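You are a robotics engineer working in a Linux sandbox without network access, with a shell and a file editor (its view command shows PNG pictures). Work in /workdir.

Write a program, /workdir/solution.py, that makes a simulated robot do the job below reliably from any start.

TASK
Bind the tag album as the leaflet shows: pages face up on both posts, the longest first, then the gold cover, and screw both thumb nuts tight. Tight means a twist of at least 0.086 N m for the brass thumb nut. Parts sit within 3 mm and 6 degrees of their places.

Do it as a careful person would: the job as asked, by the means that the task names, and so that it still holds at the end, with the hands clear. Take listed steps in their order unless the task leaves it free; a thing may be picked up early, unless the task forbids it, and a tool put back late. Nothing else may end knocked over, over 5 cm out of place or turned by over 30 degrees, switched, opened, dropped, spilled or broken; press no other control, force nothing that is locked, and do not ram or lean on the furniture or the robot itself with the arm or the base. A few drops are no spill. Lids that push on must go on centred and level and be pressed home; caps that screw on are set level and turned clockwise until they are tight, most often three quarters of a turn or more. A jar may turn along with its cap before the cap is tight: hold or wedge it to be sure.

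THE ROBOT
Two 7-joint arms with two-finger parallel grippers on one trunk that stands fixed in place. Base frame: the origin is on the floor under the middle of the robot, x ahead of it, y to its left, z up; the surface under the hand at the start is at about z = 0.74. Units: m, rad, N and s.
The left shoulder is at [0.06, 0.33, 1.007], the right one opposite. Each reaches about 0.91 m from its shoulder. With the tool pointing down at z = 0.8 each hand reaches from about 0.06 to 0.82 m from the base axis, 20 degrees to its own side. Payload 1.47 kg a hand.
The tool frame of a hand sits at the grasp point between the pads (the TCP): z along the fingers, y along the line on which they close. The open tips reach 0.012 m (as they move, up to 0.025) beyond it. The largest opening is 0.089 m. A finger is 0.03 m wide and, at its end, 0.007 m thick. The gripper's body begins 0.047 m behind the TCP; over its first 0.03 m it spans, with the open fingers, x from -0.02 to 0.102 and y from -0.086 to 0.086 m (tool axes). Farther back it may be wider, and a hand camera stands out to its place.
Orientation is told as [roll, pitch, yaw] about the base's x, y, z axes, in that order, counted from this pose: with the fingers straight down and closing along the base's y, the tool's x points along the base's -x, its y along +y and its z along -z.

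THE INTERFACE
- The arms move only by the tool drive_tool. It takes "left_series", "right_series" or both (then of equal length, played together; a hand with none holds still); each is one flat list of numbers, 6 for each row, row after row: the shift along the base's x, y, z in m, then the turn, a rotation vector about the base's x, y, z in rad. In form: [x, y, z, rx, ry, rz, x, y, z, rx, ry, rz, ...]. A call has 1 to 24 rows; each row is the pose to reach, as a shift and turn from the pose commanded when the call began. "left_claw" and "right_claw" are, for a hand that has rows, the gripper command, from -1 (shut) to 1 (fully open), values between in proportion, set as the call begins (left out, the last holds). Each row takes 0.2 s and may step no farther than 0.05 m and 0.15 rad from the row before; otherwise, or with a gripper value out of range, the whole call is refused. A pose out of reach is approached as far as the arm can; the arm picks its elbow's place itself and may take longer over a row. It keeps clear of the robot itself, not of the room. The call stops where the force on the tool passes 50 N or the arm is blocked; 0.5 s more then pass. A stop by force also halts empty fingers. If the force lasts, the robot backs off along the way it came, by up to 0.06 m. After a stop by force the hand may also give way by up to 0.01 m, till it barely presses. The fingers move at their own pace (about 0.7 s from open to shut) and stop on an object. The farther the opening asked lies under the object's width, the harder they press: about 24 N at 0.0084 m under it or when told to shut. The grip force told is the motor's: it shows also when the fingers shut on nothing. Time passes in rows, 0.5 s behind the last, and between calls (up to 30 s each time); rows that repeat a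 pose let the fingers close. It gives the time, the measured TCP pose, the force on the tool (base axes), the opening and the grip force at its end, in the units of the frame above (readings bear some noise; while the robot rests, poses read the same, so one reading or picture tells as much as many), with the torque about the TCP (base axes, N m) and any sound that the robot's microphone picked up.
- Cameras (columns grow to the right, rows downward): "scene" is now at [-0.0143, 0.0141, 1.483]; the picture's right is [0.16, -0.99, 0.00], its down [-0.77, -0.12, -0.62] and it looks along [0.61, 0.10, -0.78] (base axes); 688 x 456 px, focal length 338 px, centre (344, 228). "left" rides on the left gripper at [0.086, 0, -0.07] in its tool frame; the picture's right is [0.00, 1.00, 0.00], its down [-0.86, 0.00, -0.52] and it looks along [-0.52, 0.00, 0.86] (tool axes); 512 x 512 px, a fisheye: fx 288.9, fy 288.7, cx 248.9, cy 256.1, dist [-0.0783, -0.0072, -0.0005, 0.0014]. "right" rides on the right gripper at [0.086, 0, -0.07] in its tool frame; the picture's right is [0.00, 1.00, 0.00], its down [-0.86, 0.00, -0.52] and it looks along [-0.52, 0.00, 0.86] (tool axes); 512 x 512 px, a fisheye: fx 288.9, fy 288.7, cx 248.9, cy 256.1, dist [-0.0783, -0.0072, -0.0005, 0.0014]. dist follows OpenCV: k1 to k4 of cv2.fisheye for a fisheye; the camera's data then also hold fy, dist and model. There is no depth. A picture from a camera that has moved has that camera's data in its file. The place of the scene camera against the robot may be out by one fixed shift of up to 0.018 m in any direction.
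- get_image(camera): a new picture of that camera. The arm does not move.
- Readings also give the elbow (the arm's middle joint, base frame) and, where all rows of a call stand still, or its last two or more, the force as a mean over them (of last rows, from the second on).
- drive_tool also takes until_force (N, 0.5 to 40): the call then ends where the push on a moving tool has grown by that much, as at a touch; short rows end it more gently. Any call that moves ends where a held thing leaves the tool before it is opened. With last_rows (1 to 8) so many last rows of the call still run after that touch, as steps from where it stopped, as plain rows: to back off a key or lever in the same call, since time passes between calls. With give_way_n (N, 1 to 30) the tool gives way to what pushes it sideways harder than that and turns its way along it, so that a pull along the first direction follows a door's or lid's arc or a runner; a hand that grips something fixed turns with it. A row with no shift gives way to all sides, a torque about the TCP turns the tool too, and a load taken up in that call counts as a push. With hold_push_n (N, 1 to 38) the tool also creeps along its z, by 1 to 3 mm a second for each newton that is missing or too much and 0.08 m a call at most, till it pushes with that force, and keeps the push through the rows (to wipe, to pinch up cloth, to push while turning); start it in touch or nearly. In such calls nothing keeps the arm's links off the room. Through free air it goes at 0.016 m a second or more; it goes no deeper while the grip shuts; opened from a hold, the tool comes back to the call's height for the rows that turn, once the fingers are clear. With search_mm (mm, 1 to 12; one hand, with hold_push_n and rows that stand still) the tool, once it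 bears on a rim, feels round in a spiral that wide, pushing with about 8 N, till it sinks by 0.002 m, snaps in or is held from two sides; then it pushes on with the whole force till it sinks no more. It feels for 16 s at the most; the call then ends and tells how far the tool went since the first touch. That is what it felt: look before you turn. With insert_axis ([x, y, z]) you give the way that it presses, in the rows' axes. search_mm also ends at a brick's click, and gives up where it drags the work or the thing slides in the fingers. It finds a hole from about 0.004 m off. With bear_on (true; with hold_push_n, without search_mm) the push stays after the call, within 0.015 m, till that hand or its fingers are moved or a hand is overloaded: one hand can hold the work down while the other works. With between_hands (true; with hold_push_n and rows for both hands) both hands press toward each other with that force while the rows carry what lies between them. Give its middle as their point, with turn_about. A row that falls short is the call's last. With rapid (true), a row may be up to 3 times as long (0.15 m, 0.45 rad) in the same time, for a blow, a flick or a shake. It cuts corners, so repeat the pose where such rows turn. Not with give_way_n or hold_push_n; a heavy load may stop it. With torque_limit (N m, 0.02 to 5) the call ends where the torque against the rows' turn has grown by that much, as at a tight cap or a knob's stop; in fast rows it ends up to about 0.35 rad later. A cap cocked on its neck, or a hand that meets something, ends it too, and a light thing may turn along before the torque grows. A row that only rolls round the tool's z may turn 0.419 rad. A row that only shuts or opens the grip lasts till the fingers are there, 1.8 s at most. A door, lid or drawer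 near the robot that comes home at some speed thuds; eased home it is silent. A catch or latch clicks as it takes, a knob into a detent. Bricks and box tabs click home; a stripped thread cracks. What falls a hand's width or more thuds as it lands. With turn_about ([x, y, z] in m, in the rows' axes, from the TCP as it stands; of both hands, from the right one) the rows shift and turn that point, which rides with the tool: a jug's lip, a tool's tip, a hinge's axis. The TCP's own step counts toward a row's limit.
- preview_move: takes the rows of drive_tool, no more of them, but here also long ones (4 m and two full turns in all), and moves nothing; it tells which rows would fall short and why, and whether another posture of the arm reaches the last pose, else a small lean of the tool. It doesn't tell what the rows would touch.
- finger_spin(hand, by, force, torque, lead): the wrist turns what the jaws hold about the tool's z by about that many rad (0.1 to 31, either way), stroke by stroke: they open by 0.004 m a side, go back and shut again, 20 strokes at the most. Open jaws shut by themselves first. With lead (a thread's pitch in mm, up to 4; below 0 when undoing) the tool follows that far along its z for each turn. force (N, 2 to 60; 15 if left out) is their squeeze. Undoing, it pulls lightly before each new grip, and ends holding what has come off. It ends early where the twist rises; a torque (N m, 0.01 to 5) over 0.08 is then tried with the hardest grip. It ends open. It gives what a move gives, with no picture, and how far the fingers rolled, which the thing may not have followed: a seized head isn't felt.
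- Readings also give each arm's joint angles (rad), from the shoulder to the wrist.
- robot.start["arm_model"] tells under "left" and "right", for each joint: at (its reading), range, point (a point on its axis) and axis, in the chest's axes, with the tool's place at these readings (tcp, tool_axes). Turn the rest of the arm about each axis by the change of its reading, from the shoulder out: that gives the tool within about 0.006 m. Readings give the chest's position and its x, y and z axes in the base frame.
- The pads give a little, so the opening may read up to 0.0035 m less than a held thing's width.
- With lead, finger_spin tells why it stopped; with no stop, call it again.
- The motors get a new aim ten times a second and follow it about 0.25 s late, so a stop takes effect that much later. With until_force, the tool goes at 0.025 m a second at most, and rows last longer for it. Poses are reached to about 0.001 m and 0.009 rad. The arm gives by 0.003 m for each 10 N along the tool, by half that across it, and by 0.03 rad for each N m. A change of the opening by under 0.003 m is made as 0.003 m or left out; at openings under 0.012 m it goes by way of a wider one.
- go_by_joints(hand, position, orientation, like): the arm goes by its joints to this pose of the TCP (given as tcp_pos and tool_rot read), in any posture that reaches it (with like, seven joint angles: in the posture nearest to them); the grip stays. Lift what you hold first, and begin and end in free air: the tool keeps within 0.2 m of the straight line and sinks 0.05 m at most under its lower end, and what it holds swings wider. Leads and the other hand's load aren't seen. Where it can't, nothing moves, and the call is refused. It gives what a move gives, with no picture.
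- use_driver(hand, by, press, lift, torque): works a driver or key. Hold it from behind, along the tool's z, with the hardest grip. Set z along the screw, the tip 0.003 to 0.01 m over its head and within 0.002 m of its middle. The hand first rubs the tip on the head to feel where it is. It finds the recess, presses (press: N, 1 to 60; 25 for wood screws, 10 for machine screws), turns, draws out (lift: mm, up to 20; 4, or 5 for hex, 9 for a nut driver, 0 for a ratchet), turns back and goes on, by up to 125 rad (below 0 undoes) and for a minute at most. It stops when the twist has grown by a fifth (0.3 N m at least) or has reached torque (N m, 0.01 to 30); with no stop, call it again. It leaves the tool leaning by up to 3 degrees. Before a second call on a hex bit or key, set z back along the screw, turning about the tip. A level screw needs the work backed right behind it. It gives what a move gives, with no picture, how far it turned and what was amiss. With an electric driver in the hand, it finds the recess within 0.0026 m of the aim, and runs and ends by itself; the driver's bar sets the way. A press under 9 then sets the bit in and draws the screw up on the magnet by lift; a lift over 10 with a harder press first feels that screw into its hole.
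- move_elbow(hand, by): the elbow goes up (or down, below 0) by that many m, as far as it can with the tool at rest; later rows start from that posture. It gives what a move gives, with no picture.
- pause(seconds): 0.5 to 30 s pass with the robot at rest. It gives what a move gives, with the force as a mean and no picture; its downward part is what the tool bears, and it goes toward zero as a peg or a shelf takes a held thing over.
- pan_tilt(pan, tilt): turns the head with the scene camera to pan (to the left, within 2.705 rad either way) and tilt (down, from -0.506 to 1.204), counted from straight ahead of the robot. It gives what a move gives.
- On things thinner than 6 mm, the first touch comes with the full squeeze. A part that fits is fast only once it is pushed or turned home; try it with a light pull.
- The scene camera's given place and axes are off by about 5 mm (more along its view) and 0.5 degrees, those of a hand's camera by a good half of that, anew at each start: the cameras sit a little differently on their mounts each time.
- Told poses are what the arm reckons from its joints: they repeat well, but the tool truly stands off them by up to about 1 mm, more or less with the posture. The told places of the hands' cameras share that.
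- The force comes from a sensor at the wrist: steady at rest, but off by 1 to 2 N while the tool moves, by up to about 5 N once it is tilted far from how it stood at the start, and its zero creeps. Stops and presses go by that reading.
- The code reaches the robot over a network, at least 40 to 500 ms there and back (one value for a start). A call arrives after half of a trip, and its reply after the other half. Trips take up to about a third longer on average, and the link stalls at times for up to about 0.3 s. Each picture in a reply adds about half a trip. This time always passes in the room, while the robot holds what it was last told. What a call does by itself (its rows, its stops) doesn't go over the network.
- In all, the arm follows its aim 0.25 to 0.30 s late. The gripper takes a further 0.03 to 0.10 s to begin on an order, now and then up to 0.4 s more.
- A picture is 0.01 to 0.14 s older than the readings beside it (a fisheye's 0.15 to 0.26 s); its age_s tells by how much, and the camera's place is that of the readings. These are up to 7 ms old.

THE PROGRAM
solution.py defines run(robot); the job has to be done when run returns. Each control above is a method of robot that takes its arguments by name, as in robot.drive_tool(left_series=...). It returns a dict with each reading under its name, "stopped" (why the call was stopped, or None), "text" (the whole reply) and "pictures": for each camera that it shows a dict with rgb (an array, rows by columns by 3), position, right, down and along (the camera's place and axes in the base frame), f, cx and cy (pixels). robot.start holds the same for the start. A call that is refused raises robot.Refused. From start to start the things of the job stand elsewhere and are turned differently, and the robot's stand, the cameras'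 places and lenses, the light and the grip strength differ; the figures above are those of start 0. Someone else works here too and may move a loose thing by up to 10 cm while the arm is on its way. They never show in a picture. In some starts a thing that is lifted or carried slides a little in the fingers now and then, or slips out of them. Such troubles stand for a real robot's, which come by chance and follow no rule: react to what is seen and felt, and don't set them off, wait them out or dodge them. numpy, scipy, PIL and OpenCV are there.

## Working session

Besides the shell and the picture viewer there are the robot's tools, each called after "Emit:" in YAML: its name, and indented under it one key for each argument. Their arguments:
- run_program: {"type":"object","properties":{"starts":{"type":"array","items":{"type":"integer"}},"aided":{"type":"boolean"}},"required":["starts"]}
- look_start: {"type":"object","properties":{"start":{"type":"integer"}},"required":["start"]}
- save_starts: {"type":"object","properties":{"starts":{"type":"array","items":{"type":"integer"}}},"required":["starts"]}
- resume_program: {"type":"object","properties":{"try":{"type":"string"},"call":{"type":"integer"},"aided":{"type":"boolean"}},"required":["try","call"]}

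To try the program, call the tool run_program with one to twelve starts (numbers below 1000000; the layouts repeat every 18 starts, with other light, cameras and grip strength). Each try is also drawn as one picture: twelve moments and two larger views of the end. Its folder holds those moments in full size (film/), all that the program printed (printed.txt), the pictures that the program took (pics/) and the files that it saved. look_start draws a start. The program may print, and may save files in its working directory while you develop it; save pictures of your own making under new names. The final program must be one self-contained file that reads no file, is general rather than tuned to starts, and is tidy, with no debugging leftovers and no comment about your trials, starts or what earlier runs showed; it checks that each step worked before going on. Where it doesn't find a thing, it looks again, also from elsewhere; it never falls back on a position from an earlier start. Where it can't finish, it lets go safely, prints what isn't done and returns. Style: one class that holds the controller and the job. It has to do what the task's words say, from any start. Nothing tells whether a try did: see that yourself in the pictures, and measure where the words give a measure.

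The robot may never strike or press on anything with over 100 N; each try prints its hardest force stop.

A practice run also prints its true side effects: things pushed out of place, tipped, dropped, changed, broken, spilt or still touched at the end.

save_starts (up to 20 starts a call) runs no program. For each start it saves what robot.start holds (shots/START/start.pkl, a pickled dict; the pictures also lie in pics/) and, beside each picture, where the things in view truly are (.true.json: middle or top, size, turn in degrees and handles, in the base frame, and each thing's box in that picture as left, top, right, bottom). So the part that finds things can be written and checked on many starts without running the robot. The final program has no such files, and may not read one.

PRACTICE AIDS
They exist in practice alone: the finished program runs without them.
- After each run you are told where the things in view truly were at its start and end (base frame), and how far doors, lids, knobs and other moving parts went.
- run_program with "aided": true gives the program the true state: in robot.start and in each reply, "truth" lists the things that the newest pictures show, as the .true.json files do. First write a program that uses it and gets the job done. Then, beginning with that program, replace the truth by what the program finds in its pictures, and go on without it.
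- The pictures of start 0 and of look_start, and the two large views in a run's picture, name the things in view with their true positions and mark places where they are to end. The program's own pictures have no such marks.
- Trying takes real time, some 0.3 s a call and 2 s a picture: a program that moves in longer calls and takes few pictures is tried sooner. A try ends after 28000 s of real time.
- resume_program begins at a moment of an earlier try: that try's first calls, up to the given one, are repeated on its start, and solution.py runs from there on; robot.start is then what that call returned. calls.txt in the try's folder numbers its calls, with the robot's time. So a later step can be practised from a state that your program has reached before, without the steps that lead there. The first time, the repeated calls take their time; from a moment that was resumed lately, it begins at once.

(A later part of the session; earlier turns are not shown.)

View /workdir/setbacks_058.png

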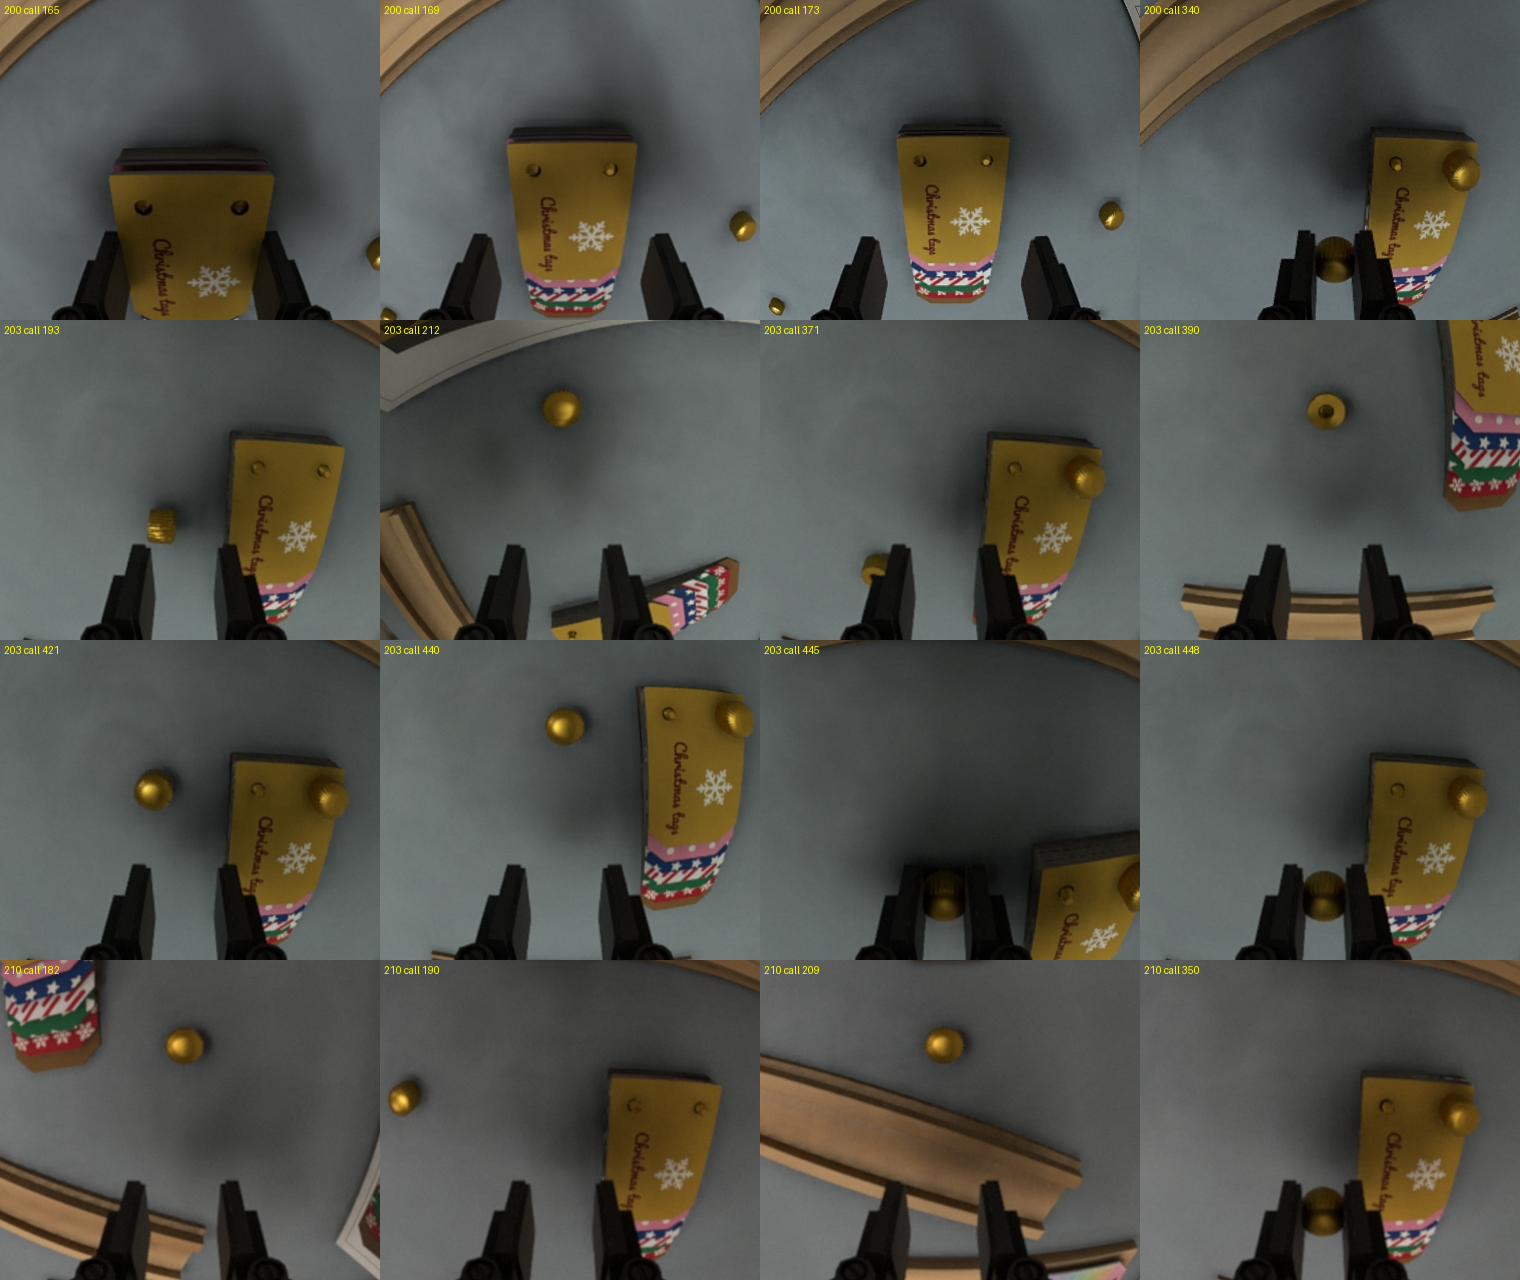

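```bash
cd /workdir && cmp solution.py runs/058_start210/solution.py && echo "identical to the tested file" && grep -c "^class " solution.py && grep -c "trace\|pickle\|open(\|truth" solution.py
```

```text
identical to the tested file
1
0
```

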